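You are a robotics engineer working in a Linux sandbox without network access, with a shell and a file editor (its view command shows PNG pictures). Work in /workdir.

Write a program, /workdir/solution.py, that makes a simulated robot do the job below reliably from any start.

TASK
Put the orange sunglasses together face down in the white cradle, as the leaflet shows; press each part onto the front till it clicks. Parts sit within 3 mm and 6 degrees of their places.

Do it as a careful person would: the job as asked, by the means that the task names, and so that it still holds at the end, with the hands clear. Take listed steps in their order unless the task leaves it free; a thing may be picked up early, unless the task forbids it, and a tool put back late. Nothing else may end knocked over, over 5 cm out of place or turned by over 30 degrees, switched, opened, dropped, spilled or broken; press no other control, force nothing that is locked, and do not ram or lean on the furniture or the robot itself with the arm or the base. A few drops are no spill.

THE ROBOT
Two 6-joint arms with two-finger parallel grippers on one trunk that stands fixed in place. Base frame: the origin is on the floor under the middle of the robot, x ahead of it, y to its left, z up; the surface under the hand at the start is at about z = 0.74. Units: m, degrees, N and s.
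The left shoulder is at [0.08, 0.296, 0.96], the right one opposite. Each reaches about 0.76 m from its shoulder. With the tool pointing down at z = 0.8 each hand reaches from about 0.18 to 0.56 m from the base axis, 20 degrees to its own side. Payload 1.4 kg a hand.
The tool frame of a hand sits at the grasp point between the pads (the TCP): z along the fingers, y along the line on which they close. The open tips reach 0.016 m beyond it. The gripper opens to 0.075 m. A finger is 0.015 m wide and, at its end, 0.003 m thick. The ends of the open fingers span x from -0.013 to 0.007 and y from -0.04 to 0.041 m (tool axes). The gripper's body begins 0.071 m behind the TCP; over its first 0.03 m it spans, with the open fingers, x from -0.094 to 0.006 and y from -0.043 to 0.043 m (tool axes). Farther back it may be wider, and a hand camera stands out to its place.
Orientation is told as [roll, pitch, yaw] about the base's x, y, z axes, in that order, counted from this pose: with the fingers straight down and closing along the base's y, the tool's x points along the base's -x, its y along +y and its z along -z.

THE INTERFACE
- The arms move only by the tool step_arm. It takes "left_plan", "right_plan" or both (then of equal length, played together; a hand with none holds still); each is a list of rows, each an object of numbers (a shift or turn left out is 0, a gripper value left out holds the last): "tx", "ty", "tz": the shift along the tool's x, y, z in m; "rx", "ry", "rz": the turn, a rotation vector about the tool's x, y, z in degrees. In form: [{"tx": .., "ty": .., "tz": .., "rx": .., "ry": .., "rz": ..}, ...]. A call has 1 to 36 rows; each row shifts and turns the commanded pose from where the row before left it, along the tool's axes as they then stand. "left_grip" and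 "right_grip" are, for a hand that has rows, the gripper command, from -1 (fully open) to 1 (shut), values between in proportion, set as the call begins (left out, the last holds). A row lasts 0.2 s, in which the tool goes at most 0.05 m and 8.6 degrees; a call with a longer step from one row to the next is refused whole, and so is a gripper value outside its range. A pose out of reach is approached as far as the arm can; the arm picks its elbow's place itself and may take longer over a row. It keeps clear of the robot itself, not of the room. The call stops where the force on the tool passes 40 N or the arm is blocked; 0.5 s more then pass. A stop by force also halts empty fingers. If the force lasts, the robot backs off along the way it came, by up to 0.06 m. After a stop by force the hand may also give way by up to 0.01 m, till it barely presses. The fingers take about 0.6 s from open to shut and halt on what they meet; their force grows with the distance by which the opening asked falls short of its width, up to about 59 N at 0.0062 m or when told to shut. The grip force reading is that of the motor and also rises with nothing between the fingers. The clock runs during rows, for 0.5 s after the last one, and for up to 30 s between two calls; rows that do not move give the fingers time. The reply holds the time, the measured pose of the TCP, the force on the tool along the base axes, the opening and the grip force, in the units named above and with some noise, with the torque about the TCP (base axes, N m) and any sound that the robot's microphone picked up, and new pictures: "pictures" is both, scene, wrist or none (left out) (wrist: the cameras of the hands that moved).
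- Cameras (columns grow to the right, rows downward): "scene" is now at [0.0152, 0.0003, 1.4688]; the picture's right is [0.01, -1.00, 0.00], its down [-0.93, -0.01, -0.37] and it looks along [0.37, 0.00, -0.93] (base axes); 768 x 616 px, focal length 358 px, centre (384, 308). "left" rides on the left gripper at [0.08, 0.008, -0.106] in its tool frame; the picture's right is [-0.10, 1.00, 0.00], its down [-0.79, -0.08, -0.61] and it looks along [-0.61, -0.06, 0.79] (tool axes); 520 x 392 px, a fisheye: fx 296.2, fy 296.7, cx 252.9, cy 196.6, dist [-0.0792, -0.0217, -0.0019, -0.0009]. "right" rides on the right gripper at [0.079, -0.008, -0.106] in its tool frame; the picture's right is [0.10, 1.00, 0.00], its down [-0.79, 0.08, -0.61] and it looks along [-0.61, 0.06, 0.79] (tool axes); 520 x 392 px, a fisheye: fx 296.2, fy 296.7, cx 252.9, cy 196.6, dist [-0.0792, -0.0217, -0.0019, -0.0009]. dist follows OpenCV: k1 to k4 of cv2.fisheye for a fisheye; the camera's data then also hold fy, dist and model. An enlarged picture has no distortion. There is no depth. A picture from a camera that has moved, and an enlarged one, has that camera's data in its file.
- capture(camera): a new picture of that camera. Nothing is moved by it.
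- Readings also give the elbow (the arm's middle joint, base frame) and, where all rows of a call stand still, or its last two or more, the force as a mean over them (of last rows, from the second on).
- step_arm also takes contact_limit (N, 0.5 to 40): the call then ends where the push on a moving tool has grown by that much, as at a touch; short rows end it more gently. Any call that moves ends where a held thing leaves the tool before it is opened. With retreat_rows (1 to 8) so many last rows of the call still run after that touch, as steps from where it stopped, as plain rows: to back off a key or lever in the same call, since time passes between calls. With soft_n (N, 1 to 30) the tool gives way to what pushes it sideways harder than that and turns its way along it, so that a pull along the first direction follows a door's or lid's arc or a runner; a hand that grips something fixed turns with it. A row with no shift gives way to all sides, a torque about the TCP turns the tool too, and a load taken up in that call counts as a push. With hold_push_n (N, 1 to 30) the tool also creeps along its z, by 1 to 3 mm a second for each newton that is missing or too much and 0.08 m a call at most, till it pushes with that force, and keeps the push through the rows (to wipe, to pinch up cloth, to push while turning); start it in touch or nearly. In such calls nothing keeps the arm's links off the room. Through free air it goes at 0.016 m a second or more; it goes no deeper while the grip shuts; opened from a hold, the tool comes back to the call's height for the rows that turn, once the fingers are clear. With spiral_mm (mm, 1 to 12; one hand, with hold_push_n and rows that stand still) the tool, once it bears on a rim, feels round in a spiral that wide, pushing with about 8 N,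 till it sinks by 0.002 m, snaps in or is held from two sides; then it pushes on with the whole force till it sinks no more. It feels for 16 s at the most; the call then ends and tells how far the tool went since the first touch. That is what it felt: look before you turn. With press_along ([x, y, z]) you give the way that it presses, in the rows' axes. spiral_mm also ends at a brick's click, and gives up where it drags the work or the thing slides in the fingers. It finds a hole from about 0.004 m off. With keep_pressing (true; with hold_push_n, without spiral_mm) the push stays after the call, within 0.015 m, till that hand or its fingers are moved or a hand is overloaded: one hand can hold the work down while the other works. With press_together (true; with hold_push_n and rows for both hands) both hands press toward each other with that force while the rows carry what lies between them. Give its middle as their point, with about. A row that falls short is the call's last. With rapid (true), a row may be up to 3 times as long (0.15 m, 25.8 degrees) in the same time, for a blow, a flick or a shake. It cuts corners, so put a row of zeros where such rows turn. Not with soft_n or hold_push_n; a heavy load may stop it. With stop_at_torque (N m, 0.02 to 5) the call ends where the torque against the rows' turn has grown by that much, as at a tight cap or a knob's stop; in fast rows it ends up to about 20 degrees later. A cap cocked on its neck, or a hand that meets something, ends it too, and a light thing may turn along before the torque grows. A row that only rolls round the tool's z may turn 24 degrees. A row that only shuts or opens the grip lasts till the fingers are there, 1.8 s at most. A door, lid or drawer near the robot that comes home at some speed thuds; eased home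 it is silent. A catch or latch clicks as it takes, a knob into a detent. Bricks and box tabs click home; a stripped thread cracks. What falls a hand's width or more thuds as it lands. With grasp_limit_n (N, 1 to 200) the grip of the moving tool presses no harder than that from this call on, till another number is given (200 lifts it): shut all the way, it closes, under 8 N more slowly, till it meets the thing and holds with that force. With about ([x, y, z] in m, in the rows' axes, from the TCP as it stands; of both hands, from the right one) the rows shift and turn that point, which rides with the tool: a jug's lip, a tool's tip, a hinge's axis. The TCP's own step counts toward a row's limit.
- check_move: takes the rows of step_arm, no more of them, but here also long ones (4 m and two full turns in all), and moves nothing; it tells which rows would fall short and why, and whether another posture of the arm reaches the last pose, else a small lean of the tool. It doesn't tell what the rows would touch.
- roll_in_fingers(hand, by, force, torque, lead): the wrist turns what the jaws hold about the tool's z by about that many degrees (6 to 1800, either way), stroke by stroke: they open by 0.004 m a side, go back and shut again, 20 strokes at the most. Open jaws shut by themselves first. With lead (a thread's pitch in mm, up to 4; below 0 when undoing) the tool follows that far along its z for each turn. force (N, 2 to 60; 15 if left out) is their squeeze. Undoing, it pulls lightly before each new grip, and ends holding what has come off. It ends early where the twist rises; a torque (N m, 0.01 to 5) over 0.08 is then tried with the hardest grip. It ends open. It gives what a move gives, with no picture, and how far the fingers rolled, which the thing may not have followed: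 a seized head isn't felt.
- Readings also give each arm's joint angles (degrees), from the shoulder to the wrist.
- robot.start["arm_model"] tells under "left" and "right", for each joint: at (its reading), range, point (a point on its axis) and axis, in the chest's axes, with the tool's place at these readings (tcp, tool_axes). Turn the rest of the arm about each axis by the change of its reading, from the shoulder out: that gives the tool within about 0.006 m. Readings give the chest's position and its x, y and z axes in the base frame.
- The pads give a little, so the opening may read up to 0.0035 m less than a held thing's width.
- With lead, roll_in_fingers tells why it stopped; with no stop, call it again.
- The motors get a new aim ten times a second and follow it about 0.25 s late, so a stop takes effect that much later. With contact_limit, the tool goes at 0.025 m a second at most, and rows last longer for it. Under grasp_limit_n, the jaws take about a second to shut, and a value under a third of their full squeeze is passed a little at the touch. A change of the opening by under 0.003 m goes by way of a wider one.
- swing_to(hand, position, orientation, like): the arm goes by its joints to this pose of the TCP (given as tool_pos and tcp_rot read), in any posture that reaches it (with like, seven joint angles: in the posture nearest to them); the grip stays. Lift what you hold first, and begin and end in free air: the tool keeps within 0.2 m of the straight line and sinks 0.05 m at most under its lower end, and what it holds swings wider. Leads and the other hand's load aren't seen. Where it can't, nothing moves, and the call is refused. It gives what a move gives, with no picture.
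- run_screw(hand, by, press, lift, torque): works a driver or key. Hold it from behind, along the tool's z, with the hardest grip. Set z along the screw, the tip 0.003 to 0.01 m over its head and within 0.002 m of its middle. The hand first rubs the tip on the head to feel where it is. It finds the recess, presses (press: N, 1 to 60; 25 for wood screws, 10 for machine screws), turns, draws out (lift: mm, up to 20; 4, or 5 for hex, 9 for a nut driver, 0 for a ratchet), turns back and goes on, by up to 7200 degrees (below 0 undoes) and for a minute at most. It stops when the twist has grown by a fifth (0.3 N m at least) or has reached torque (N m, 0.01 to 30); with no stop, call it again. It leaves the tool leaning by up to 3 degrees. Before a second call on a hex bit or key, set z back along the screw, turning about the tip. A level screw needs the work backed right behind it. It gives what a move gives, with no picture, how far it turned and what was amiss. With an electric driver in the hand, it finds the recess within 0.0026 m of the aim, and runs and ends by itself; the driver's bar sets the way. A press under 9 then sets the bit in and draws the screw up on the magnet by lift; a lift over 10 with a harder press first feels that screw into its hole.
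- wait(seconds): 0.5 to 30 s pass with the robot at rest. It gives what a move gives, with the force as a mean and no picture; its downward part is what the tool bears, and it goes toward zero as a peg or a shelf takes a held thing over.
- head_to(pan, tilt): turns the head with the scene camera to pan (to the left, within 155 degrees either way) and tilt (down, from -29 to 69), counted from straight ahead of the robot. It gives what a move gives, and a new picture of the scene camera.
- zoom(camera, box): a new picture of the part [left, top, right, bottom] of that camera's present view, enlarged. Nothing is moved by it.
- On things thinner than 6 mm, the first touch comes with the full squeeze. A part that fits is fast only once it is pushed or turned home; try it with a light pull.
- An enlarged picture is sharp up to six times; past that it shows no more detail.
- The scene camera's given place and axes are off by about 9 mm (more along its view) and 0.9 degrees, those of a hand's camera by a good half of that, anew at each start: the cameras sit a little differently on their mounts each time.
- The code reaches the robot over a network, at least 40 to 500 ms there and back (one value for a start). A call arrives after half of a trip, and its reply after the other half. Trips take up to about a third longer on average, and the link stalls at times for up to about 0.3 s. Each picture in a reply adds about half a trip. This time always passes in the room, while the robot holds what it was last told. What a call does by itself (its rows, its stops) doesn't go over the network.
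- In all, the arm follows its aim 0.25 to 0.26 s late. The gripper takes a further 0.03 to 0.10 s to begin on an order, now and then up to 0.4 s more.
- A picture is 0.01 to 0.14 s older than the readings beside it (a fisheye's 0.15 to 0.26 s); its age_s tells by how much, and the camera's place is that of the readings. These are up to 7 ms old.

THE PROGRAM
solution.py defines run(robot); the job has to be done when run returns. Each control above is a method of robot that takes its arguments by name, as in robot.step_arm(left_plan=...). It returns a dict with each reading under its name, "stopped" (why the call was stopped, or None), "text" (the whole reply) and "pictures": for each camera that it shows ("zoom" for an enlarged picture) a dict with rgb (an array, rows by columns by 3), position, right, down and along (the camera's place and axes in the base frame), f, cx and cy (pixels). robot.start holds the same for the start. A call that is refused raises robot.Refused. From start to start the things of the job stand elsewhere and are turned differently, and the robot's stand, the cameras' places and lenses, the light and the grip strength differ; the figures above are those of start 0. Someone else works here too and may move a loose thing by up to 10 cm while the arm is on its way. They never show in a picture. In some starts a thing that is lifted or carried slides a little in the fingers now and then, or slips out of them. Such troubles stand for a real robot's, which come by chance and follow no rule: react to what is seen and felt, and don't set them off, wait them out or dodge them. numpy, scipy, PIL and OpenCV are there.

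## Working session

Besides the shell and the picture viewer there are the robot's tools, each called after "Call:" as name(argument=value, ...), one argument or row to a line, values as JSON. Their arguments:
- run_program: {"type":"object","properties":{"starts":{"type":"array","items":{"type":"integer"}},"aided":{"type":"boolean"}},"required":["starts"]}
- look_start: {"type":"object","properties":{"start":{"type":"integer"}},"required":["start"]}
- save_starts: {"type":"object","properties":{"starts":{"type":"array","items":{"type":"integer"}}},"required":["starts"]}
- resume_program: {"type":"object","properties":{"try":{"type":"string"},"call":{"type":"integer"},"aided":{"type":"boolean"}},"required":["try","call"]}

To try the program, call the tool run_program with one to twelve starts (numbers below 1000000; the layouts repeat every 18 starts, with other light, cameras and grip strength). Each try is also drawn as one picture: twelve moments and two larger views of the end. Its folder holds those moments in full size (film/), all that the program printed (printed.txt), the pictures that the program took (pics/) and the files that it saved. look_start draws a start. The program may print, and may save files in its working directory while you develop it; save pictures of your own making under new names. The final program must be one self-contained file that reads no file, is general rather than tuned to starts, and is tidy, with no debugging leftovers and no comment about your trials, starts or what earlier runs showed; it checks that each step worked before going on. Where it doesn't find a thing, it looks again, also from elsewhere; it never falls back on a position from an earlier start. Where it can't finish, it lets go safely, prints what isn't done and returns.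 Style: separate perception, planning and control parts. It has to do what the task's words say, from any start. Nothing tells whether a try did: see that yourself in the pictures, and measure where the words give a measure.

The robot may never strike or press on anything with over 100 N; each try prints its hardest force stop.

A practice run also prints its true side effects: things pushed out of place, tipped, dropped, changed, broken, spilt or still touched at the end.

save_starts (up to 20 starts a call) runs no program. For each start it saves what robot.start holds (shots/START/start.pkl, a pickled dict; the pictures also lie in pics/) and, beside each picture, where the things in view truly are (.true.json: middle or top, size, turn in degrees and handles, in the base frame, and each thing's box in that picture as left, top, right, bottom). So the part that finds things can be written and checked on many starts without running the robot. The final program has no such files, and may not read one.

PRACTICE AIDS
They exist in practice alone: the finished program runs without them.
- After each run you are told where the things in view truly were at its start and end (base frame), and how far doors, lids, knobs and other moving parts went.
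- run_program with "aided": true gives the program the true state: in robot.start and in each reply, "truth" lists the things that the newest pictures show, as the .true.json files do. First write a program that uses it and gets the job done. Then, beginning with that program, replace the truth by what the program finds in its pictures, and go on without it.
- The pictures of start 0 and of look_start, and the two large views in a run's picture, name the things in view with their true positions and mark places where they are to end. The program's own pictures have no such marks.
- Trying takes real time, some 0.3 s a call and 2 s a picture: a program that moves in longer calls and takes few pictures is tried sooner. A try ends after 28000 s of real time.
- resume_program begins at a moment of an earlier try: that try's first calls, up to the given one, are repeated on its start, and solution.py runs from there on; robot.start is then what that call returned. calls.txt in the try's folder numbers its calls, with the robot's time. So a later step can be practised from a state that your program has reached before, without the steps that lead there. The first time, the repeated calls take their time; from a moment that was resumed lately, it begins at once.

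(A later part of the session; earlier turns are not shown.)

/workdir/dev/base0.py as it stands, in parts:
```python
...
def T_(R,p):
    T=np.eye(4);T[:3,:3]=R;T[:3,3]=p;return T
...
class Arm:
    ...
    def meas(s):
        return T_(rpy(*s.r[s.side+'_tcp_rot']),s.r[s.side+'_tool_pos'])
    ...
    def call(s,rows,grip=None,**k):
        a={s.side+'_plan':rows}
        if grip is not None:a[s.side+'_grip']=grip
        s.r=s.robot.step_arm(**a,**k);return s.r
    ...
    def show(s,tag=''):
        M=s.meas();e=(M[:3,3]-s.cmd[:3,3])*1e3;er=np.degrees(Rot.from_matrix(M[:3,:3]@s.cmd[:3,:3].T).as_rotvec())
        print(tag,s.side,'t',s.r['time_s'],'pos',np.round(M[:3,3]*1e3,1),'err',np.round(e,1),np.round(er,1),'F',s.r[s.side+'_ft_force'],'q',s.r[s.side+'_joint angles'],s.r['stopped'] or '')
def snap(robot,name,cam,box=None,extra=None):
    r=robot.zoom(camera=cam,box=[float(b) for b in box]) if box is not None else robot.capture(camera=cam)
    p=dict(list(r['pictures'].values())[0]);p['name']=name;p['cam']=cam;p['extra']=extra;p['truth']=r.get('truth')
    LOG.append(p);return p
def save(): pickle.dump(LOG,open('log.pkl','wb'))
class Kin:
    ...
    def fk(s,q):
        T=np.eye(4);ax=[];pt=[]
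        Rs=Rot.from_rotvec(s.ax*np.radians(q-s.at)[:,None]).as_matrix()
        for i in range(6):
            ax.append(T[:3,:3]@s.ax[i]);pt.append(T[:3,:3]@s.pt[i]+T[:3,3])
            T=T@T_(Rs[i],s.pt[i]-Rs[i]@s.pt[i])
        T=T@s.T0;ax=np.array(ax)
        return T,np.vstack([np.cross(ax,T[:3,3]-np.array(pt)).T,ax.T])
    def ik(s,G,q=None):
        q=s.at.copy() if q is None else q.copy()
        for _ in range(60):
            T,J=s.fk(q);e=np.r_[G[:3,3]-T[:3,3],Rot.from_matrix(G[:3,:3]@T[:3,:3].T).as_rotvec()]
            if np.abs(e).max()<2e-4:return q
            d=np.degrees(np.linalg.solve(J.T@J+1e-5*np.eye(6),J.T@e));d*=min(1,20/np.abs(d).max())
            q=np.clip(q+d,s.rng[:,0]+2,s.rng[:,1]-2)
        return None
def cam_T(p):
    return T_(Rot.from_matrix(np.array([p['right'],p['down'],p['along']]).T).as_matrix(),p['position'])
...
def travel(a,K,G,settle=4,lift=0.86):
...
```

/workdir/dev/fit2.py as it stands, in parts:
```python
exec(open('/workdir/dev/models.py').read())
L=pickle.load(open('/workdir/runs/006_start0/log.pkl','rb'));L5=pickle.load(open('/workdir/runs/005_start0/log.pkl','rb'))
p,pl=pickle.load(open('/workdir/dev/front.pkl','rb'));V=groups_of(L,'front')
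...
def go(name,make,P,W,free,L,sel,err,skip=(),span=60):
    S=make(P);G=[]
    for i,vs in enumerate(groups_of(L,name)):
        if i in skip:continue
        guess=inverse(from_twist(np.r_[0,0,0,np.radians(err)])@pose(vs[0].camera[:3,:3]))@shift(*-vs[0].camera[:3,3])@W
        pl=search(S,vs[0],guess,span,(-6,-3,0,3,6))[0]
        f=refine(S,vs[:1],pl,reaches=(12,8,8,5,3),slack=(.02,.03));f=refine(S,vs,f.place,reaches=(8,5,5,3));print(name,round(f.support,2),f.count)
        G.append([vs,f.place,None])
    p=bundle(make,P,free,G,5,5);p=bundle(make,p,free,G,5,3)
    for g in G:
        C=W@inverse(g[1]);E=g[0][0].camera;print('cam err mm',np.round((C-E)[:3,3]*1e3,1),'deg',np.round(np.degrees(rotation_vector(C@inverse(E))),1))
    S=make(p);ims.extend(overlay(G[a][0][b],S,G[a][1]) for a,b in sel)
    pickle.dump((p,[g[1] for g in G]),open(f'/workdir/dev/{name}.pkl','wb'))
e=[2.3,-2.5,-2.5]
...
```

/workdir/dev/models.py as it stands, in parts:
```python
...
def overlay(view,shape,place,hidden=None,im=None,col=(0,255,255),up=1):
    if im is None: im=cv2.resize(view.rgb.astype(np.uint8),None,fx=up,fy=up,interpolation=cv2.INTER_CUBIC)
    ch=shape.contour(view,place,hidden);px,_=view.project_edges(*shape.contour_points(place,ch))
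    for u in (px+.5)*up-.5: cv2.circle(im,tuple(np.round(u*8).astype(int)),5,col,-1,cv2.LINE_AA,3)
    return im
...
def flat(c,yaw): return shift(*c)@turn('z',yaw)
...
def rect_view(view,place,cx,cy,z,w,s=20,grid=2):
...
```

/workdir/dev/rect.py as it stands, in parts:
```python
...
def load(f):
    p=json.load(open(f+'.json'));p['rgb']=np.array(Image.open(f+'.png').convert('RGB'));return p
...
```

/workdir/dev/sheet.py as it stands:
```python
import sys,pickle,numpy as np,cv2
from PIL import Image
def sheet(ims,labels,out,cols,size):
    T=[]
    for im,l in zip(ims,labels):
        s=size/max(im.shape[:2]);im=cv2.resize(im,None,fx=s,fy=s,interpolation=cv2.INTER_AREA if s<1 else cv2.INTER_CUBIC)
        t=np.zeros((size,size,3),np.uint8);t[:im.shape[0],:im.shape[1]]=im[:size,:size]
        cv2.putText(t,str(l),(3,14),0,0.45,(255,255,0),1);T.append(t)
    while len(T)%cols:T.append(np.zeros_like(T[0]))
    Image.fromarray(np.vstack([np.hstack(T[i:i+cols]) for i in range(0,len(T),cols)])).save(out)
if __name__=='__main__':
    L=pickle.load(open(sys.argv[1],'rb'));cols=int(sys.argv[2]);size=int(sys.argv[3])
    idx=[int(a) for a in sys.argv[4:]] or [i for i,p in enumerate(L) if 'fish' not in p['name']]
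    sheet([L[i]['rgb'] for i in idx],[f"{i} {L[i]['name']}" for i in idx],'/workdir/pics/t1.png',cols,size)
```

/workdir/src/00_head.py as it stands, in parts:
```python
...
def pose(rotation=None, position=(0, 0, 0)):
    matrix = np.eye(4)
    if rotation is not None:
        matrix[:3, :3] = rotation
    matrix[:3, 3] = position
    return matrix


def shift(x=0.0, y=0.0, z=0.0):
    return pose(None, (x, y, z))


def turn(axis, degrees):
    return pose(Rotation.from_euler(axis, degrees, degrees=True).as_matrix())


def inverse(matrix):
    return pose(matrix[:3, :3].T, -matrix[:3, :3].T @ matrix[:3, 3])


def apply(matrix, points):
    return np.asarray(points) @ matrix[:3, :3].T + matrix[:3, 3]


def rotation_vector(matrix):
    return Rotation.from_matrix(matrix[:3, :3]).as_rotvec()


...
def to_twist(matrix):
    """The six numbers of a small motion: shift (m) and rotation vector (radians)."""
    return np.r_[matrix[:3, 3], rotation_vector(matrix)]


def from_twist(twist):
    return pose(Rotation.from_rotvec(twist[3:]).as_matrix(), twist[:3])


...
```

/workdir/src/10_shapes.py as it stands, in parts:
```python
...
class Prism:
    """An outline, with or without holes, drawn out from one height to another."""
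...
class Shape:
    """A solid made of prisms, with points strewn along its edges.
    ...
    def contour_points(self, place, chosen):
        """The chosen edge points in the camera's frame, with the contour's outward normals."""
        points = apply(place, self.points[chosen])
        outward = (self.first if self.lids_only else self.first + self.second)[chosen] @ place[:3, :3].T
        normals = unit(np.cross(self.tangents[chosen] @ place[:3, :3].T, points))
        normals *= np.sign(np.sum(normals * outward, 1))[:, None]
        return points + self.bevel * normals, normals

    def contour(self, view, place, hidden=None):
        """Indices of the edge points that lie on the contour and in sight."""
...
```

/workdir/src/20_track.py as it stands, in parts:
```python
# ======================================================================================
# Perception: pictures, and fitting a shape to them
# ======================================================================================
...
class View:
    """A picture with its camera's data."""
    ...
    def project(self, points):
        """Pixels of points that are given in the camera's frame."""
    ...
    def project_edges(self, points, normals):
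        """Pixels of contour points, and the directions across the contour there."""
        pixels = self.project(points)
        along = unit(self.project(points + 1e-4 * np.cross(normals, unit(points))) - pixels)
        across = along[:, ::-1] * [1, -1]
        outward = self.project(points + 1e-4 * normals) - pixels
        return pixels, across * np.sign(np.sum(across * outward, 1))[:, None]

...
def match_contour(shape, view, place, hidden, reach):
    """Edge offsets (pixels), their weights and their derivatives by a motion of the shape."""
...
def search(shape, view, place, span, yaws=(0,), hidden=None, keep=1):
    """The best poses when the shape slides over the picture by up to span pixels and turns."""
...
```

Call:
run_program(
  starts=[0,1,2,3,4,5,6,7,8,9,10,11],
  aided=true,
)

```text
start 0: the program ran to its end; ended at 29 s after 25 calls; force stops 0; side effects: none; picture: runs/009_start0/film.png
truly, at the start (base frame, m): frame front middle [0.533, 0.283, 0.771], turned -83.0 degrees; sun lens middle [0.328, 0.321, 0.766], turned -62.0 degrees; sun lens middle [0.371, 0.242, 0.766], turned -62.0 degrees; nose pad middle [0.365, -0.057, 0.746], turned 61.0 degrees; brow bar middle [0.561, 0.12, 0.746], turned 107.0 degrees; temple arm middle [0.478, -0.18, 0.82], turned -94.0 degrees; temple arm middle [0.474, -0.24, 0.82], turned -94.0 degrees; lens holder middle [0.349, 0.281, 0.752], turned -62.0 degrees; frame rest middle [0.53, 0.283, 0.752], turned -83.0 degrees; temple holder middle [0.485, -0.21, 0.75], turned -94.0 degrees
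truly, at the end (base frame, m): frame front middle [0.533, 0.283, 0.771], turned -83.0 degrees; sun lens middle [0.328, 0.321, 0.766], turned -62.0 degrees; sun lens middle [0.371, 0.242, 0.766], turned -62.0 degrees; nose pad middle [0.365, -0.057, 0.746], turned 61.0 degrees; brow bar middle [0.561, 0.12, 0.746], turned 107.0 degrees; temple arm middle [0.478, -0.18, 0.82], turned -94.0 degrees; temple arm middle [0.474, -0.24, 0.82], turned -94.0 degrees; temple holder middle [0.485, -0.21, 0.75], turned -94.0 degrees; lens holder middle [0.349, 0.281, 0.752], turned -62.0 degrees
 left t 21.6 pos [ 420.    51.4 1098.5] err [ 0.   1.4 -1.5] [0.5 0.8 0.5] F [-2.2, 0.4, 0.2] q [18.3, 5.2, 0.0, 93.8, 29.3, 34.7, -32.2] 
 left t 29.0 pos [ 420.    49.2 1099.6] err [ 0.  -0.8 -0.4] [-0.3  0.2 -0.4] F [-1.5, 3.0, -1.4] q [55.3, 5.2, 0.0, 104.4, 13.0, 140.1, -63.6]

start 1: the program ran to its end; ended at 12 s after 16 calls; force stops 0; side effects: none; picture: runs/009_start1/film.png
truly, at the start (base frame, m): frame front middle [0.438, 0.137, 0.771], turned -70.0 degrees; sun lens middle [0.233, 0.176, 0.766], turned -97.0 degrees; sun lens middle [0.222, 0.087, 0.766], turned -97.0 degrees; nose pad middle [0.359, -0.325, 0.746], turned 134.0 degrees; brow bar middle [0.248, -0.066, 0.746], turned -55.0 degrees; temple arm middle [0.453, -0.165, 0.82], turned -82.0 degrees; temple arm middle [0.461, -0.224, 0.82], turned -82.0 degrees; lens holder middle [0.227, 0.132, 0.752], turned -97.0 degrees; frame rest middle [0.435, 0.136, 0.752], turned -70.0 degrees; temple holder middle [0.466, -0.193, 0.75], turned -82.0 degrees; leaflet middle [0.671, -0.031, 0.873], turned -85.0 degrees
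truly, at the end (base frame, m): frame front middle [0.438, 0.137, 0.771], turned -70.0 degrees; sun lens middle [0.233, 0.176, 0.766], turned -97.0 degrees; sun lens middle [0.222, 0.087, 0.766], turned -97.0 degrees; nose pad middle [0.359, -0.325, 0.746], turned 134.0 degrees; brow bar middle [0.248, -0.066, 0.746], turned -55.0 degrees; temple arm middle [0.453, -0.165, 0.82], turned -82.0 degrees; temple arm middle [0.461, -0.224, 0.82], turned -82.0 degrees; lens holder middle [0.227, 0.132, 0.752], turned -97.0 degrees; frame rest middle [0.435, 0.136, 0.752], turned -70.0 degrees; temple holder middle [0.466, -0.193, 0.75], turned -82.0 degrees; leaflet middle [0.671, -0.031, 0.873], turned -85.0 degrees

start 2: the program ran to its end; ended at 16 s after 16 calls; force stops 0; side effects: none; picture: runs/009_start2/film.png
truly, at the start (base frame, m): frame front middle [0.532, 0.232, 0.771], turned -104.0 degrees; sun lens middle [0.298, 0.231, 0.766], turned -73.0 degrees; sun lens middle [0.324, 0.145, 0.766], turned -73.0 degrees; nose pad middle [0.314, -0.27, 0.746], turned -41.0 degrees; brow bar middle [0.466, -0.303, 0.746], turned -3.0 degrees; temple arm middle [0.536, -0.155, 0.82], turned -97.0 degrees; temple arm middle [0.529, -0.214, 0.82], turned -97.0 degrees; lens holder middle [0.311, 0.188, 0.752], turned -73.0 degrees; temple holder middle [0.542, -0.185, 0.75], turned -97.0 degrees; frame rest middle [0.529, 0.233, 0.752], turned -104.0 degrees; leaflet middle [0.731, 0.064, 0.873], turned -84.0 degrees
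truly, at the end (base frame, m): frame front middle [0.532, 0.232, 0.771], turned -104.0 degrees; sun lens middle [0.298, 0.231, 0.766], turned -73.0 degrees; sun lens middle [0.324, 0.145, 0.766], turned -73.0 degrees; nose pad middle [0.314, -0.27, 0.746], turned -41.0 degrees; brow bar middle [0.466, -0.303, 0.746], turned -3.0 degrees; temple arm middle [0.536, -0.155, 0.82], turned -97.0 degrees; temple arm middle [0.529, -0.214, 0.82], turned -97.0 degrees; lens holder middle [0.311, 0.188, 0.752], turned -73.0 degrees; temple holder middle [0.542, -0.185, 0.75], turned -97.0 degrees; frame rest middle [0.529, 0.233, 0.752], turned -104.0 degrees; leaflet middle [0.731, 0.064, 0.873], turned -84.0 degrees

start 3: the program ran to its end; ended at 12 s after 16 calls; force stops 0; side effects: none; picture: runs/009_start3/film.png
truly, at the start (base frame, m): frame front middle [0.532, 0.377, 0.771], turned -62.0 degrees; sun lens middle [0.375, 0.278, 0.766], turned -107.0 degrees; sun lens middle [0.349, 0.192, 0.766], turned -107.0 degrees; nose pad middle [0.554, 0.219, 0.746], turned 28.0 degrees; brow bar middle [0.349, -0.093, 0.746], turned 49.0 degrees; temple arm middle [0.437, -0.075, 0.82], turned -59.0 degrees; temple arm middle [0.469, -0.127, 0.82], turned -59.0 degrees; lens holder middle [0.362, 0.235, 0.752], turned -107.0 degrees; frame rest middle [0.529, 0.376, 0.752], turned -62.0 degrees; temple holder middle [0.461, -0.096, 0.75], turned -59.0 degrees; head block middle [0.417, 0.85, 0.766], turned -90.0 degrees
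truly, at the end (base frame, m): frame front middle [0.532, 0.377, 0.771], turned -62.0 degrees; sun lens middle [0.375, 0.278, 0.766], turned -107.0 degrees; sun lens middle [0.349, 0.192, 0.766], turned -107.0 degrees; nose pad middle [0.554, 0.219, 0.746], turned 28.0 degrees; brow bar middle [0.349, -0.093, 0.746], turned 49.0 degrees; temple arm middle [0.437, -0.075, 0.82], turned -59.0 degrees; temple arm middle [0.469, -0.127, 0.82], turned -59.0 degrees; lens holder middle [0.362, 0.235, 0.752], turned -107.0 degrees; frame rest middle [0.529, 0.376, 0.752], turned -62.0 degrees; temple holder middle [0.461, -0.096, 0.75], turned -59.0 degrees; head block middle [0.417, 0.85, 0.766], turned -90.0 degrees

start 4: the program ran to its end; ended at 15 s after 16 calls; force stops 0; side effects: none; picture: runs/009_start4/film.png
truly, at the start (base frame, m): frame front middle [0.485, 0.251, 0.771], turned -56.0 degrees; sun lens middle [0.252, 0.279, 0.766], turned -88.0 degrees; sun lens middle [0.256, 0.189, 0.766], turned -88.0 degrees; nose pad middle [0.348, -0.143, 0.746], turned 25.0 degrees; brow bar middle [0.547, 0.054, 0.746], turned 73.0 degrees; temple arm middle [0.48, -0.109, 0.82], turned -84.0 degrees; temple arm middle [0.487, -0.169, 0.82], turned -84.0 degrees; lens holder middle [0.254, 0.234, 0.752], turned -88.0 degrees; frame rest middle [0.483, 0.249, 0.752], turned -56.0 degrees; leaflet middle [0.71, 0.139, 0.873], turned -81.0 degrees; temple holder middle [0.492, -0.138, 0.75], turned -84.0 degrees
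truly, at the end (base frame, m): frame front middle [0.485, 0.251, 0.771], turned -56.0 degrees; sun lens middle [0.252, 0.279, 0.766], turned -88.0 degrees; sun lens middle [0.256, 0.189, 0.766], turned -88.0 degrees; nose pad middle [0.348, -0.143, 0.746], turned 25.0 degrees; brow bar middle [0.547, 0.054, 0.746], turned 73.0 degrees; temple arm middle [0.48, -0.109, 0.82], turned -84.0 degrees; temple arm middle [0.487, -0.169, 0.82], turned -84.0 degrees; lens holder middle [0.254, 0.234, 0.752], turned -88.0 degrees; frame rest middle [0.483, 0.249, 0.752], turned -56.0 degrees; leaflet middle [0.71, 0.139, 0.873], turned -81.0 degrees; temple holder middle [0.492, -0.138, 0.75], turned -84.0 degrees

start 5: the program ran to its end; ended at 14 s after 16 calls; force stops 0; side effects: none; picture: runs/009_start5/film.png
truly, at the start (base frame, m): frame front middle [0.469, 0.292, 0.771], turned -99.0 degrees; sun lens middle [0.366, 0.344, 0.766], turned -104.0 degrees; sun lens middle [0.344, 0.256, 0.766], turned -104.0 degrees; nose pad middle [0.298, -0.045, 0.746], turned 24.0 degrees; brow bar middle [0.446, -0.308, 0.746], turned 77.0 degrees; temple arm middle [0.383, -0.144, 0.82], turned -60.0 degrees; temple arm middle [0.414, -0.195, 0.82], turned -60.0 degrees; lens holder middle [0.355, 0.3, 0.752], turned -104.0 degrees; frame rest middle [0.466, 0.293, 0.752], turned -99.0 degrees; temple holder middle [0.406, -0.165, 0.75], turned -60.0 degrees; head block middle [0.367, 0.8, 0.766], turned -90.0 degrees; temple bar middle [0.435, 0.78, 0.748], turned -90.0 degrees
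truly, at the end (base frame, m): frame front middle [0.469, 0.292, 0.771], turned -99.0 degrees; sun lens middle [0.366, 0.344, 0.766], turned -104.0 degrees; sun lens middle [0.344, 0.256, 0.766], turned -104.0 degrees; nose pad middle [0.298, -0.045, 0.746], turned 24.0 degrees; brow bar middle [0.446, -0.308, 0.746], turned 77.0 degrees; temple arm middle [0.383, -0.144, 0.82], turned -60.0 degrees; temple arm middle [0.414, -0.195, 0.82], turned -60.0 degrees; lens holder middle [0.355, 0.3, 0.752], turned -104.0 degrees; frame rest middle [0.466, 0.293, 0.752], turned -99.0 degrees; temple holder middle [0.406, -0.165, 0.75], turned -60.0 degrees; head block middle [0.367, 0.8, 0.766], turned -90.0 degrees; temple bar middle [0.435, 0.78, 0.748], turned -90.0 degrees

start 6: the program ran to its end; ended at 12 s after 16 calls; force stops 0; side effects: none; picture: runs/009_start6/film.png
truly, at the start (base frame, m): frame front middle [0.555, 0.397, 0.771], turned -108.0 degrees; sun lens middle [0.374, 0.441, 0.766], turned -57.0 degrees; sun lens middle [0.424, 0.366, 0.766], turned -57.0 degrees; nose pad middle [0.398, -0.165, 0.746], turned -68.0 degrees; brow bar middle [0.488, 0.063, 0.746], turned -127.0 degrees; temple arm middle [0.463, -0.025, 0.82], turned -79.0 degrees; temple arm middle [0.474, -0.084, 0.82], turned -79.0 degrees; lens holder middle [0.399, 0.404, 0.752], turned -57.0 degrees; frame rest middle [0.552, 0.398, 0.752], turned -108.0 degrees; temple holder middle [0.477, -0.052, 0.75], turned -79.0 degrees; leaflet middle [0.691, 0.061, 0.873], turned -108.0 degrees
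truly, at the end (base frame, m): frame front middle [0.555, 0.397, 0.771], turned -108.0 degrees; sun lens middle [0.374, 0.441, 0.766], turned -57.0 degrees; sun lens middle [0.424, 0.366, 0.766], turned -57.0 degrees; nose pad middle [0.398, -0.165, 0.746], turned -68.0 degrees; brow bar middle [0.488, 0.063, 0.746], turned -127.0 degrees; temple arm middle [0.463, -0.025, 0.82], turned -79.0 degrees; temple arm middle [0.474, -0.084, 0.82], turned -79.0 degrees; lens holder middle [0.399, 0.404, 0.752], turned -57.0 degrees; frame rest middle [0.552, 0.398, 0.752], turned -108.0 degrees; temple holder middle [0.477, -0.052, 0.75], turned -79.0 degrees; leaflet middle [0.691, 0.061, 0.873], turned -108.0 degrees

start 7: the program ran to its end; ended at 12 s after 16 calls; force stops 0; side effects: none; picture: runs/009_start7/film.png
truly, at the start (base frame, m): frame front middle [0.612, 0.302, 0.771], turned -73.0 degrees; sun lens middle [0.502, 0.377, 0.766], turned -101.0 degrees; sun lens middle [0.484, 0.289, 0.766], turned -101.0 degrees; nose pad middle [0.608, -0.051, 0.746], turned -75.0 degrees; brow bar middle [0.419, -0.011, 0.746], turned 122.0 degrees; temple arm middle [0.456, -0.183, 0.82], turned -79.0 degrees; temple arm middle [0.467, -0.242, 0.82], turned -79.0 degrees; lens holder middle [0.493, 0.333, 0.752], turned -101.0 degrees; temple holder middle [0.47, -0.211, 0.75], turned -79.0 degrees; head block middle [0.467, 0.8, 0.766], turned -90.0 degrees
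truly, at the end (base frame, m): frame front middle [0.612, 0.302, 0.771], turned -73.0 degrees; sun lens middle [0.502, 0.377, 0.766], turned -101.0 degrees; sun lens middle [0.484, 0.289, 0.766], turned -101.0 degrees; nose pad middle [0.608, -0.051, 0.746], turned -75.0 degrees; brow bar middle [0.419, -0.011, 0.746], turned 122.0 degrees; temple arm middle [0.456, -0.183, 0.82], turned -79.0 degrees; temple arm middle [0.467, -0.242, 0.82], turned -79.0 degrees; lens holder middle [0.493, 0.333, 0.752], turned -101.0 degrees; temple holder middle [0.47, -0.211, 0.75], turned -79.0 degrees; head block middle [0.467, 0.8, 0.766], turned -90.0 degrees

start 8: the program ran to its end; ended at 17 s after 16 calls; force stops 0; side effects: none; picture: runs/009_start8/film.png
truly, at the start (base frame, m): frame front middle [0.44, 0.28, 0.771], turned -104.0 degrees; sun lens middle [0.229, 0.324, 0.766], turned -82.0 degrees; sun lens middle [0.241, 0.234, 0.766], turned -82.0 degrees; nose pad middle [0.448, 0.031, 0.746], turned -121.0 degrees; brow bar middle [0.285, -0.198, 0.746], turned 151.0 degrees; temple arm middle [0.419, -0.188, 0.82], turned -82.0 degrees; temple arm middle [0.427, -0.248, 0.82], turned -82.0 degrees; lens holder middle [0.235, 0.279, 0.752], turned -82.0 degrees; frame rest middle [0.437, 0.281, 0.752], turned -104.0 degrees; temple holder middle [0.432, -0.217, 0.75], turned -82.0 degrees; leaflet middle [0.661, 0.079, 0.873], turned -85.0 degrees
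truly, at the end (base frame, m): frame front middle [0.44, 0.28, 0.771], turned -104.0 degrees; sun lens middle [0.229, 0.324, 0.766], turned -82.0 degrees; sun lens middle [0.241, 0.234, 0.766], turned -82.0 degrees; nose pad middle [0.448, 0.031, 0.746], turned -121.0 degrees; brow bar middle [0.285, -0.198, 0.746], turned 151.0 degrees; temple arm middle [0.419, -0.188, 0.82], turned -82.0 degrees; temple arm middle [0.427, -0.248, 0.82], turned -82.0 degrees; lens holder middle [0.235, 0.279, 0.752], turned -82.0 degrees; frame rest middle [0.437, 0.281, 0.752], turned -104.0 degrees; temple holder middle [0.432, -0.217, 0.75], turned -82.0 degrees; leaflet middle [0.661, 0.079, 0.873], turned -85.0 degrees

start 9: the program ran to its end; ended at 14 s after 16 calls; force stops 0; side effects: none; picture: runs/009_start9/film.png
truly, at the start (base frame, m): frame front middle [0.422, 0.308, 0.771], turned -87.0 degrees; sun lens middle [0.226, 0.322, 0.766], turned -95.0 degrees; sun lens middle [0.218, 0.233, 0.766], turned -95.0 degrees; nose pad middle [0.211, -0.074, 0.746], turned -67.0 degrees; brow bar middle [0.446, -0.023, 0.746], turned 48.0 degrees; temple arm middle [0.304, -0.175, 0.82], turned -96.0 degrees; temple arm middle [0.298, -0.234, 0.82], turned -96.0 degrees; lens holder middle [0.222, 0.278, 0.752], turned -95.0 degrees; frame rest middle [0.419, 0.308, 0.752], turned -87.0 degrees; temple holder middle [0.31, -0.205, 0.75], turned -96.0 degrees; leaflet middle [0.598, 0.052, 0.873], turned -89.0 degrees
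truly, at the end (base frame, m): frame front middle [0.422, 0.308, 0.771], turned -87.0 degrees; sun lens middle [0.226, 0.322, 0.766], turned -95.0 degrees; sun lens middle [0.218, 0.233, 0.766], turned -95.0 degrees; nose pad middle [0.211, -0.074, 0.746], turned -67.0 degrees; brow bar middle [0.446, -0.023, 0.746], turned 48.0 degrees; temple arm middle [0.304, -0.175, 0.82], turned -96.0 degrees; temple arm middle [0.298, -0.234, 0.82], turned -96.0 degrees; lens holder middle [0.222, 0.278, 0.752], turned -95.0 degrees; frame rest middle [0.419, 0.308, 0.752], turned -87.0 degrees; temple holder middle [0.31, -0.205, 0.75], turned -96.0 degrees; leaflet middle [0.598, 0.052, 0.873], turned -89.0 degrees

start 10: the program ran to its end; ended at 16 s after 16 calls; force stops 0; side effects: none; picture: runs/009_start10/film.png
truly, at the start (base frame, m): frame front middle [0.578, 0.262, 0.771], turned -72.0 degrees; sun lens middle [0.434, 0.251, 0.766], turned -76.0 degrees; sun lens middle [0.455, 0.164, 0.766], turned -76.0 degrees; nose pad middle [0.495, -0.347, 0.746], turned 16.0 degrees; brow bar middle [0.383, -0.209, 0.746], turned -134.0 degrees; temple arm middle [0.602, -0.173, 0.82], turned -84.0 degrees; temple arm middle [0.609, -0.233, 0.82], turned -84.0 degrees; lens holder middle [0.445, 0.207, 0.752], turned -76.0 degrees; head block middle [0.467, 0.75, 0.766], turned -90.0 degrees; frame rest middle [0.575, 0.261, 0.752], turned -72.0 degrees; temple bar middle [0.535, 0.73, 0.748], turned -90.0 degrees
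truly, at the end (base frame, m): frame front middle [0.578, 0.262, 0.771], turned -72.0 degrees; sun lens middle [0.434, 0.251, 0.766], turned -76.0 degrees; sun lens middle [0.455, 0.164, 0.766], turned -76.0 degrees; nose pad middle [0.495, -0.347, 0.746], turned 16.0 degrees; brow bar middle [0.383, -0.209, 0.746], turned -134.0 degrees; temple arm middle [0.602, -0.173, 0.82], turned -84.0 degrees; temple arm middle [0.609, -0.233, 0.82], turned -84.0 degrees; lens holder middle [0.445, 0.207, 0.752], turned -76.0 degrees; head block middle [0.467, 0.75, 0.766], turned -90.0 degrees; frame rest middle [0.575, 0.261, 0.752], turned -72.0 degrees; temple bar middle [0.535, 0.73, 0.748], turned -90.0 degrees

start 11: the program ran to its end; ended at 13 s after 16 calls; force stops 0; side effects: none; picture: runs/009_start11/film.png
truly, at the start (base frame, m): frame front middle [0.528, 0.248, 0.771], turned -90.0 degrees; sun lens middle [0.424, 0.413, 0.766], turned -99.0 degrees; sun lens middle [0.41, 0.324, 0.766], turned -99.0 degrees; nose pad middle [0.554, 0.13, 0.746], turned 43.0 degrees; brow bar middle [0.322, 0.237, 0.746], turned -169.0 degrees; temple arm middle [0.498, -0.07, 0.82], turned -108.0 degrees; temple arm middle [0.479, -0.127, 0.82], turned -108.0 degrees; lens holder middle [0.417, 0.369, 0.752], turned -99.0 degrees; temple holder middle [0.497, -0.102, 0.75], turned -108.0 degrees; head block middle [0.367, 0.85, 0.766], turned -90.0 degrees; temple bar middle [0.435, 0.83, 0.748], turned -90.0 degrees
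truly, at the end (base frame, m): frame front middle [0.528, 0.248, 0.771], turned -90.0 degrees; sun lens middle [0.424, 0.413, 0.766], turned -99.0 degrees; sun lens middle [0.41, 0.324, 0.766], turned -99.0 degrees; nose pad middle [0.554, 0.13, 0.746], turned 43.0 degrees; brow bar middle [0.322, 0.237, 0.746], turned -169.0 degrees; temple arm middle [0.498, -0.07, 0.82], turned -108.0 degrees; temple arm middle [0.479, -0.127, 0.82], turned -108.0 degrees; lens holder middle [0.417, 0.369, 0.752], turned -99.0 degrees; temple holder middle [0.497, -0.102, 0.75], turned -108.0 degrees; head block middle [0.367, 0.85, 0.766], turned -90.0 degrees; temple bar middle [0.435, 0.83, 0.748], turned -90.0 degrees
```

```bash
cd /workdir; ls runs; python3 dev/sheet.py runs/009_start0/log.pkl 3 520 0 2 6 8 9 11
```

```text
002_start1
003_start0
004_start0
005_start0
006_start0
007_start0
008_start0
009_start0
009_start1
009_start10
009_start11
009_start2
009_start3
009_start4
009_start5
009_start6
009_start7
009_start8
009_start9
```

View /workdir/pics/t1.png

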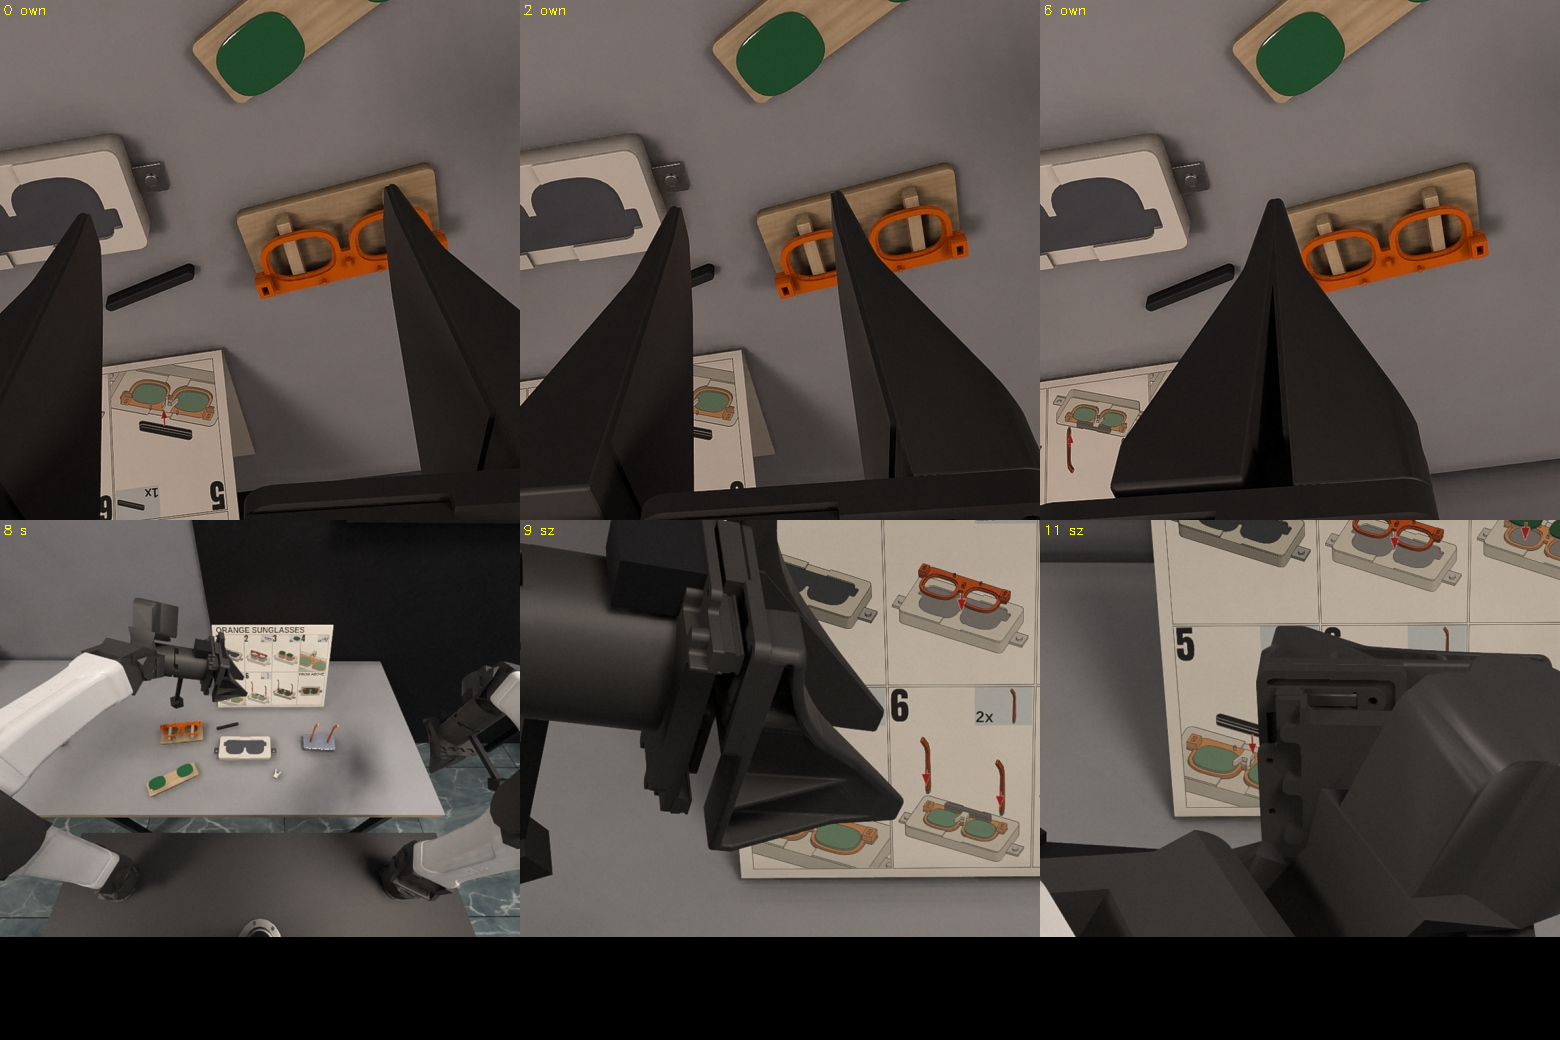

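```bash
cd /workdir; cat dev/base0.py - > solution.py <<'E'
def run(robot):
    L=Arm(robot,'left');K=Kin(robot.start,'left')
    robot.head_to(pan=0,tilt=55)
    P=np.array([0.30,0.0,1.12]);v=P-[0.03,0,1.47];v/=np.linalg.norm(v);z=np.array([0,-1.,0]);z=z+0.0*v
    for sg in(1,-1):
        G=T_(np.c_[np.cross(sg*v,z),sg*v,z],P)
        if K.ik(G,np.array([0,30,80,50,90,0.])) is None: print('no',sg);continue
        L.call([{}]*3,grip=1);travel(L,K,G,8);L.show()
        p=snap(robot,'s','scene');c=np.linalg.inv(cam_T(p))@G@[-.01,0,-.03,1];u=c[:2]/c[2]*p['f']+[p['cx'],p['cy']]
        snap(robot,'sz','scene',[u[0]-130,u[1]-104,u[0]+130,u[1]+104],extra=L.meas())
        snap(robot,'sz','scene',[u[0]-60,u[1]-48,u[0]+60,u[1]+48],extra=L.meas())
        break
    save()
E
```

```text
(no output)
```

Call:
run_program(
  starts=[0],
  aided=true,
)

```text
start 0: the program ran to its end; ended at 9 s after 6 calls; force stops 0; side effects: none; picture: runs/010_start0/film.png
truly, at the start (base frame, m): frame front middle [0.533, 0.283, 0.771], turned -83.0 degrees; sun lens middle [0.328, 0.321, 0.766], turned -62.0 degrees; sun lens middle [0.371, 0.242, 0.766], turned -62.0 degrees; nose pad middle [0.365, -0.057, 0.746], turned 61.0 degrees; brow bar middle [0.561, 0.12, 0.746], turned 107.0 degrees; temple arm middle [0.478, -0.18, 0.82], turned -94.0 degrees; temple arm middle [0.474, -0.24, 0.82], turned -94.0 degrees; lens holder middle [0.349, 0.281, 0.752], turned -62.0 degrees; frame rest middle [0.53, 0.283, 0.752], turned -83.0 degrees; temple holder middle [0.485, -0.21, 0.75], turned -94.0 degrees
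truly, at the end (base frame, m): frame front middle [0.533, 0.283, 0.771], turned -83.0 degrees; sun lens middle [0.328, 0.321, 0.766], turned -62.0 degrees; sun lens middle [0.371, 0.242, 0.766], turned -62.0 degrees; nose pad middle [0.365, -0.057, 0.746], turned 61.0 degrees; brow bar middle [0.561, 0.12, 0.746], turned 107.0 degrees; temple arm middle [0.478, -0.18, 0.82], turned -94.0 degrees; temple arm middle [0.474, -0.24, 0.82], turned -94.0 degrees; temple holder middle [0.485, -0.21, 0.75], turned -94.0 degrees
 left t 8.9 pos [3.0260e+02 5.0000e-01 1.1181e+03] err [ 2.6  0.5 -1.9] [0.6 0.  0.6] F [3.0, -1.1, 0.9] q [25.8, -6.3, 0.0, 127.2, -29.6, 26.4, 51.3]
```

```bash
cd /workdir; cat > dev/an2.py <<'E'
exec(open('/workdir/dev/models.py').read())
L=pickle.load(open('runs/010_start0/log.pkl','rb'))
ims=[]
for p,(cx,cy,w,s,g) in zip(L[1:],[(0,-60,240,3,10),(-15,-20,90,8,5)]):
    v=View(p);pl=inverse(v.camera)@p['extra']@turn('x',90)
    ims.append(rect_view(v,pl,cx,cy,0,w,s,g))
sheet(ims,'ab','pics/t1.png',2,720)
E
python3 dev/an2.py
```

```text
(no output)
```

View /workdir/pics/t1.png

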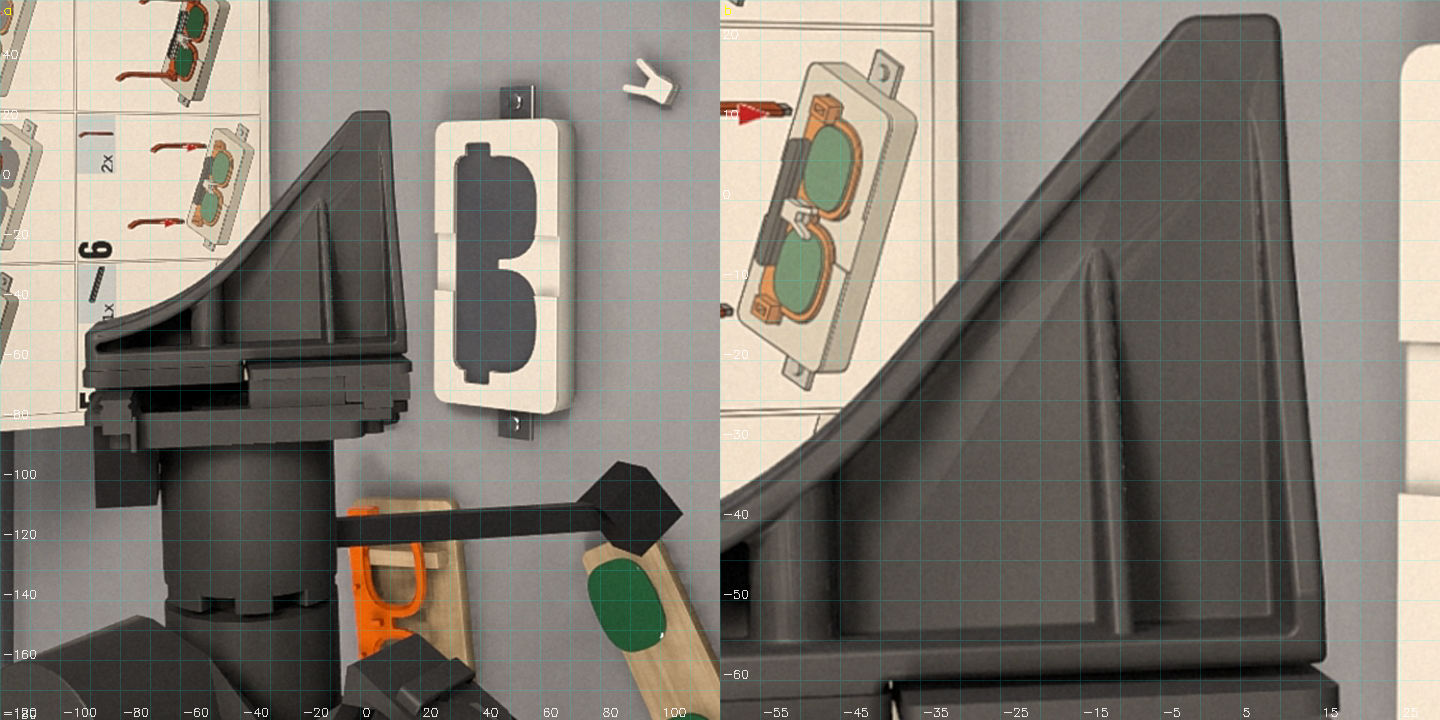

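```bash
cd /workdir; cat >> dev/models.py <<'E'
R0=np.diag([-1.,1,-1])
def tool_of(r,s): return pose(Rotation.from_euler('xyz',r[s+'_tcp_rot'],degrees=True).as_matrix()@R0,r[s+'_tool_pos'])
PG=dict(xn=7,xf0=-4.5,sl=0.9,t0=2.8,z1=-2,t1=6,t2=17,i1=0.1,i2=0.8,xn2=7,i0=0,bev=0.8)
def fingers(p,opening,counts=None):
    pr=[]
    for s in(1,-1):
        def ring(z,t,i,xn):
            xf=p['xf0']-p['sl']*(16-z);a=opening*500+i;b=opening*500+t
            o=np.array([[xf,a],[xn,a],[xn,b],[xf,b]]);return o if s>0 else o[::-1]*[1,-1]
        lv=[(-30,p['t2'],p['i2'],p['xn2']),(p['z1'],p['t1'],p['i1'],p['xn']),(16,p['t0'],p['i0'],p['xn'])]
        for a,b in zip(lv,lv[1:]): pr.append(Prism(ring(*a),a[0],b[0],top=ring(*b)))
    return Shape(pr,'black',p['bev'],0.7,counts=counts)
E
cat > dev/fit3.py <<'E'
exec(open('/workdir/dev/models.py').read())
G=[];p=dict(PG)
for st in range(12):
    L=pickle.load(open(f'runs/009_start{st}/log.pkl','rb'))[:8];r=pickle.load(open(f'shots/{st}/start.pkl','rb'))
    for s in('left','right'):
        P=[q for q in L if q['cam']==s];V=[View(q) for q in P];O=[q['extra'] for q in P]
        N=inverse(View(r['pictures'][s]).camera)@tool_of(r,s)
        S=fingers(p,O[0]);pl=search(S,V[0],N,40)[0];pl=pose(N[:3,:3],pl[:3,3])
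        G.append([V,O,N,pl])
free=['xf0','sl','t0','z1','t1','t2','i1','i2','xn2','i0','bev'];p0=dict(p)
def hid(S,v,pl):
    m=np.zeros(v.size[::-1],np.uint8);m[int(v.project(apply(pl,[.007,0,-.024]))[1]):]=1;return m
for it,reach in enumerate([14,12,10,8,6,5,4,3,3,3]):
    n=len(free);H=np.eye(n)/4;g=np.array([(p0[k]-p[k])/4 for k in free]);res=[];cache={};upd=[]
    for Gi in G:
        V,O,N,pl=Gi;A=[];B=[];r=[];w=[]
        for v,o in zip(V,O):
            if o not in cache: S=fingers(p,o);cache[o]=S,[fingers({**p,k:p[k]+.02},o,S.counts) for k in free]
            S,D=cache[o];h=hid(S,v,pl);ch=S.contour(v,pl,h);off,tr,sl=match_contour(S,v,pl,h,reach);px,ac=v.project_edges(*S.contour_points(pl,ch))
            B.append(np.stack([np.sum((v.project(d.contour_points(pl,ch)[0])-px)*ac,1)/0.02 for d in D],1));A.append(sl);r.append(off);w.append(0.1*tr/(1+(off/(reach/2))**2)**2)
        A,B,r,w=map(np.concatenate,(A,B,r,w));res.append(np.median(np.abs(r)))
        pull=np.diag(np.repeat([.004,.006],3)**-2.);dr=to_twist(inverse(pl)@N)
        AA=np.linalg.inv(A.T@(A*w[:,None])+pull);AB=A.T@(B*w[:,None]);ga=A.T@(w*r)+pull@dr
        H+=B.T@(B*w[:,None])-AB.T@AA@AB;g+=B.T@(w*r)-AB.T@AA@ga;upd.append((AA,AB,ga))
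    d=np.linalg.solve(H,g)*(it>1)
    for k,x in zip(free,d):p[k]+=float(x)
    for Gi,(AA,AB,ga) in zip(G,upd):Gi[3]=Gi[3]@from_twist(AA@(ga-AB@d))
print(np.round(res,2));print({k:round(v,2) for k,v in p.items()})
E=np.array([to_twist(inverse(g[2])@g[3]) for g in G])*np.repeat([1e3,57.3],3);print(np.round(E,1)[:6],E.mean(0).round(2),E.std(0).round(2))
print(G[0][1])
sheet([overlay(G[a][0][b],fingers(p,G[a][1][b]),G[a][3]) for a,b in[(0,0),(3,1),(4,2)]],'abc','pics/t1.png',3,520)
E
time python3 dev/fit3.py
```

```text
[0.27 0.24 0.19 0.24 0.2  0.27 0.13 0.19 0.26 0.17 0.17 0.26 0.18 0.18
 0.15 0.27 0.19 0.32 0.17 0.19 0.34 0.14 0.13 0.11]
{'xn': 7, 'xf0': -4.07, 'sl': 0.94, 't0': 2.85, 'z1': -11.18, 't1': 7.71, 't2': 15.29, 'i1': 0.21, 'i2': 1.37, 'xn2': 7.32, 'i0': -0.01, 'bev': 0.09}
[[-7.2 -5.1  4.5  0.7 -0.2 -0.2]
 [ 4.3  7.5 -5.2 -0.4 -0.4  0.1]
 [ 0.8 -4.6  0.9  0.5 -0.2 -0.1]
 [ 4.3  1.2 -0.6  0.2  0.4 -0.5]
 [-8.3 -8.4  8.5 -0.1 -0.1  0.2]
 [ 3.6 -7.8 -2.7 -0.2 -0.1  0.4]] [-0.13 -1.73 -1.16  0.08  0.01 -0.  ] [4.52 3.92 5.4  0.32 0.22 0.29]
[0.0751, 0.0381, 0.0109, 0.0]
real	0m12.655s
user	0m9.562s
sys	0m3.257s
```

View /workdir/pics/t1.png

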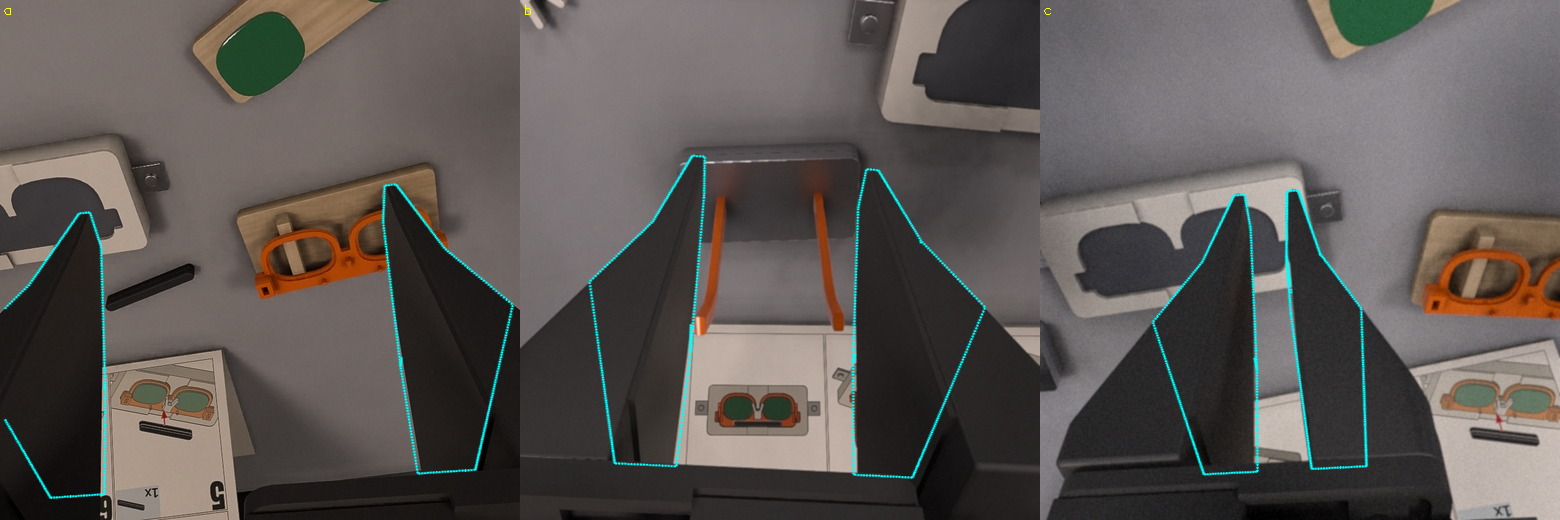

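```bash
cd /workdir; cat > dev/an3.py <<'E'
exec(open('/workdir/dev/models.py').read())
import base0
from scipy.optimize import least_squares
L=pickle.load(open('runs/006_start0/log.pkl','rb'));st=pickle.load(open('shots/0/start.pkl','rb'))
K=base0.Kin(st,'left');N=inverse(View(st['pictures']['left']).camera)@tool_of(st,'left')
X=N@from_twist(np.array([-7.2,-5.1,4.5,.7,-.2,-.2])/np.repeat([1e3,57.3],3))
D=[]
for k,(name,W) in enumerate([('front',flat([.533,.283,.764],-83)@shift(0,-.003,0)),('cradle',flat([.455,.05,.76],-90)),('bar',flat([.561,.12,.74],107))]):
    pls=pickle.load(open(f'dev/{name}.pkl','rb'))[1]
    for p,pl in zip([p for p in L if p['name']==name+'_fish'],pls):
        q=np.array(json.loads([x for x in p['extra'].split('\n') if x.startswith('left_joint')][0].split(': ')[1]))[[0,1,3,4,5,6]]
        D.append((k,W,q,View(p).camera@N,inverse(pl)@X))
def res(x,show=False):
    out=[]
    for k,W,q,read,rel in D:
        if k==1: W=W@from_twist(np.r_[x[6:9]/1e3,0,0,x[9]/57.3])
        true=W@rel;A=K.fk(q)[0];B=K.fk(q+x[:6])[0];pred=read@inverse(A)@B
        e=np.r_[(true-pred)[:3,3]*1e3,np.degrees(rotation_vector(true@inverse(pred)))]
        if show:print(k,np.round(q),np.round(e,1))
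        out+=list(e/[1,1,1,.3,.3,.3]*(0.3 if k==2 else 1))
    return np.r_[out,x[:6]/3]
r=least_squares(res,np.zeros(10));print(np.round(r.x,2));res(r.x,True)
E
python3 dev/an3.py
```

```text
[ 1.07 -1.63  2.37 -2.66  2.11 -1.8  -4.76  3.35  2.99  0.15]
0 [ 1. 70. 26. 85. 90.  8.] [-9.6 -0.1 -4.3 -0.3 -0.8 -0. ]
0 [  5.  19. 120.   8.  96.  10.] [ 2.1 -0.7  3.   0.1 -0.6  0.1]
0 [-3. 55. 54. 71. 90. 66.] [-3.6  0.5 -0.8 -0.2 -1.2 -0.2]
0 [  7.  56.  52.  72.  90. -63.] [-3.3 -0.  -1.1 -0.2 -0.6  0.2]
0 [  -7.   60.   42.   85.   67. -108.] [-4.1  1.3 -0.7  0.1 -1.1 -0. ]
1 [31. 63. 36. 81. 90. 30.] [-1.5  1.6 -0.9 -0.4 -0.5 -0.1]
1 [ 42.  24. 106.  27. 109.  38.] [ 2.6 -2.4  3.   0.  -0.2  0.1]
1 [ 36.  59.  43.  77.  90. -53.] [-1.9 -0.5 -0.8 -0.4 -0.3 -0.1]
1 [ 28.  52.  53.  76.  75. -92.] [-0.6 -1.9 -1.7  0.3  0.  -0.2]
1 [29. 53. 55. 72. 90. 78.] [ 1.4  3.1  0.4 -0.5 -0.4  0.1]
2 [21. 58. 51. 59. 99. 38.] [-2.  -1.8 -0.7 -0.2 -0.1 -0. ]
2 [ 19.  75.  18.  81.  82. -53.] [-7.2 -2.4  0.4  1.6 -0.5 -0.3]
2 [ 26.  28. 108.  13. 104.  22.] [ 0.2 -4.1  0.7  0.4 -1.   0. ]
2 [  5.  44.  78.  42.  58. -64.] [-0.9  2.8  9.   1.8 -0.4 -0.3]
```

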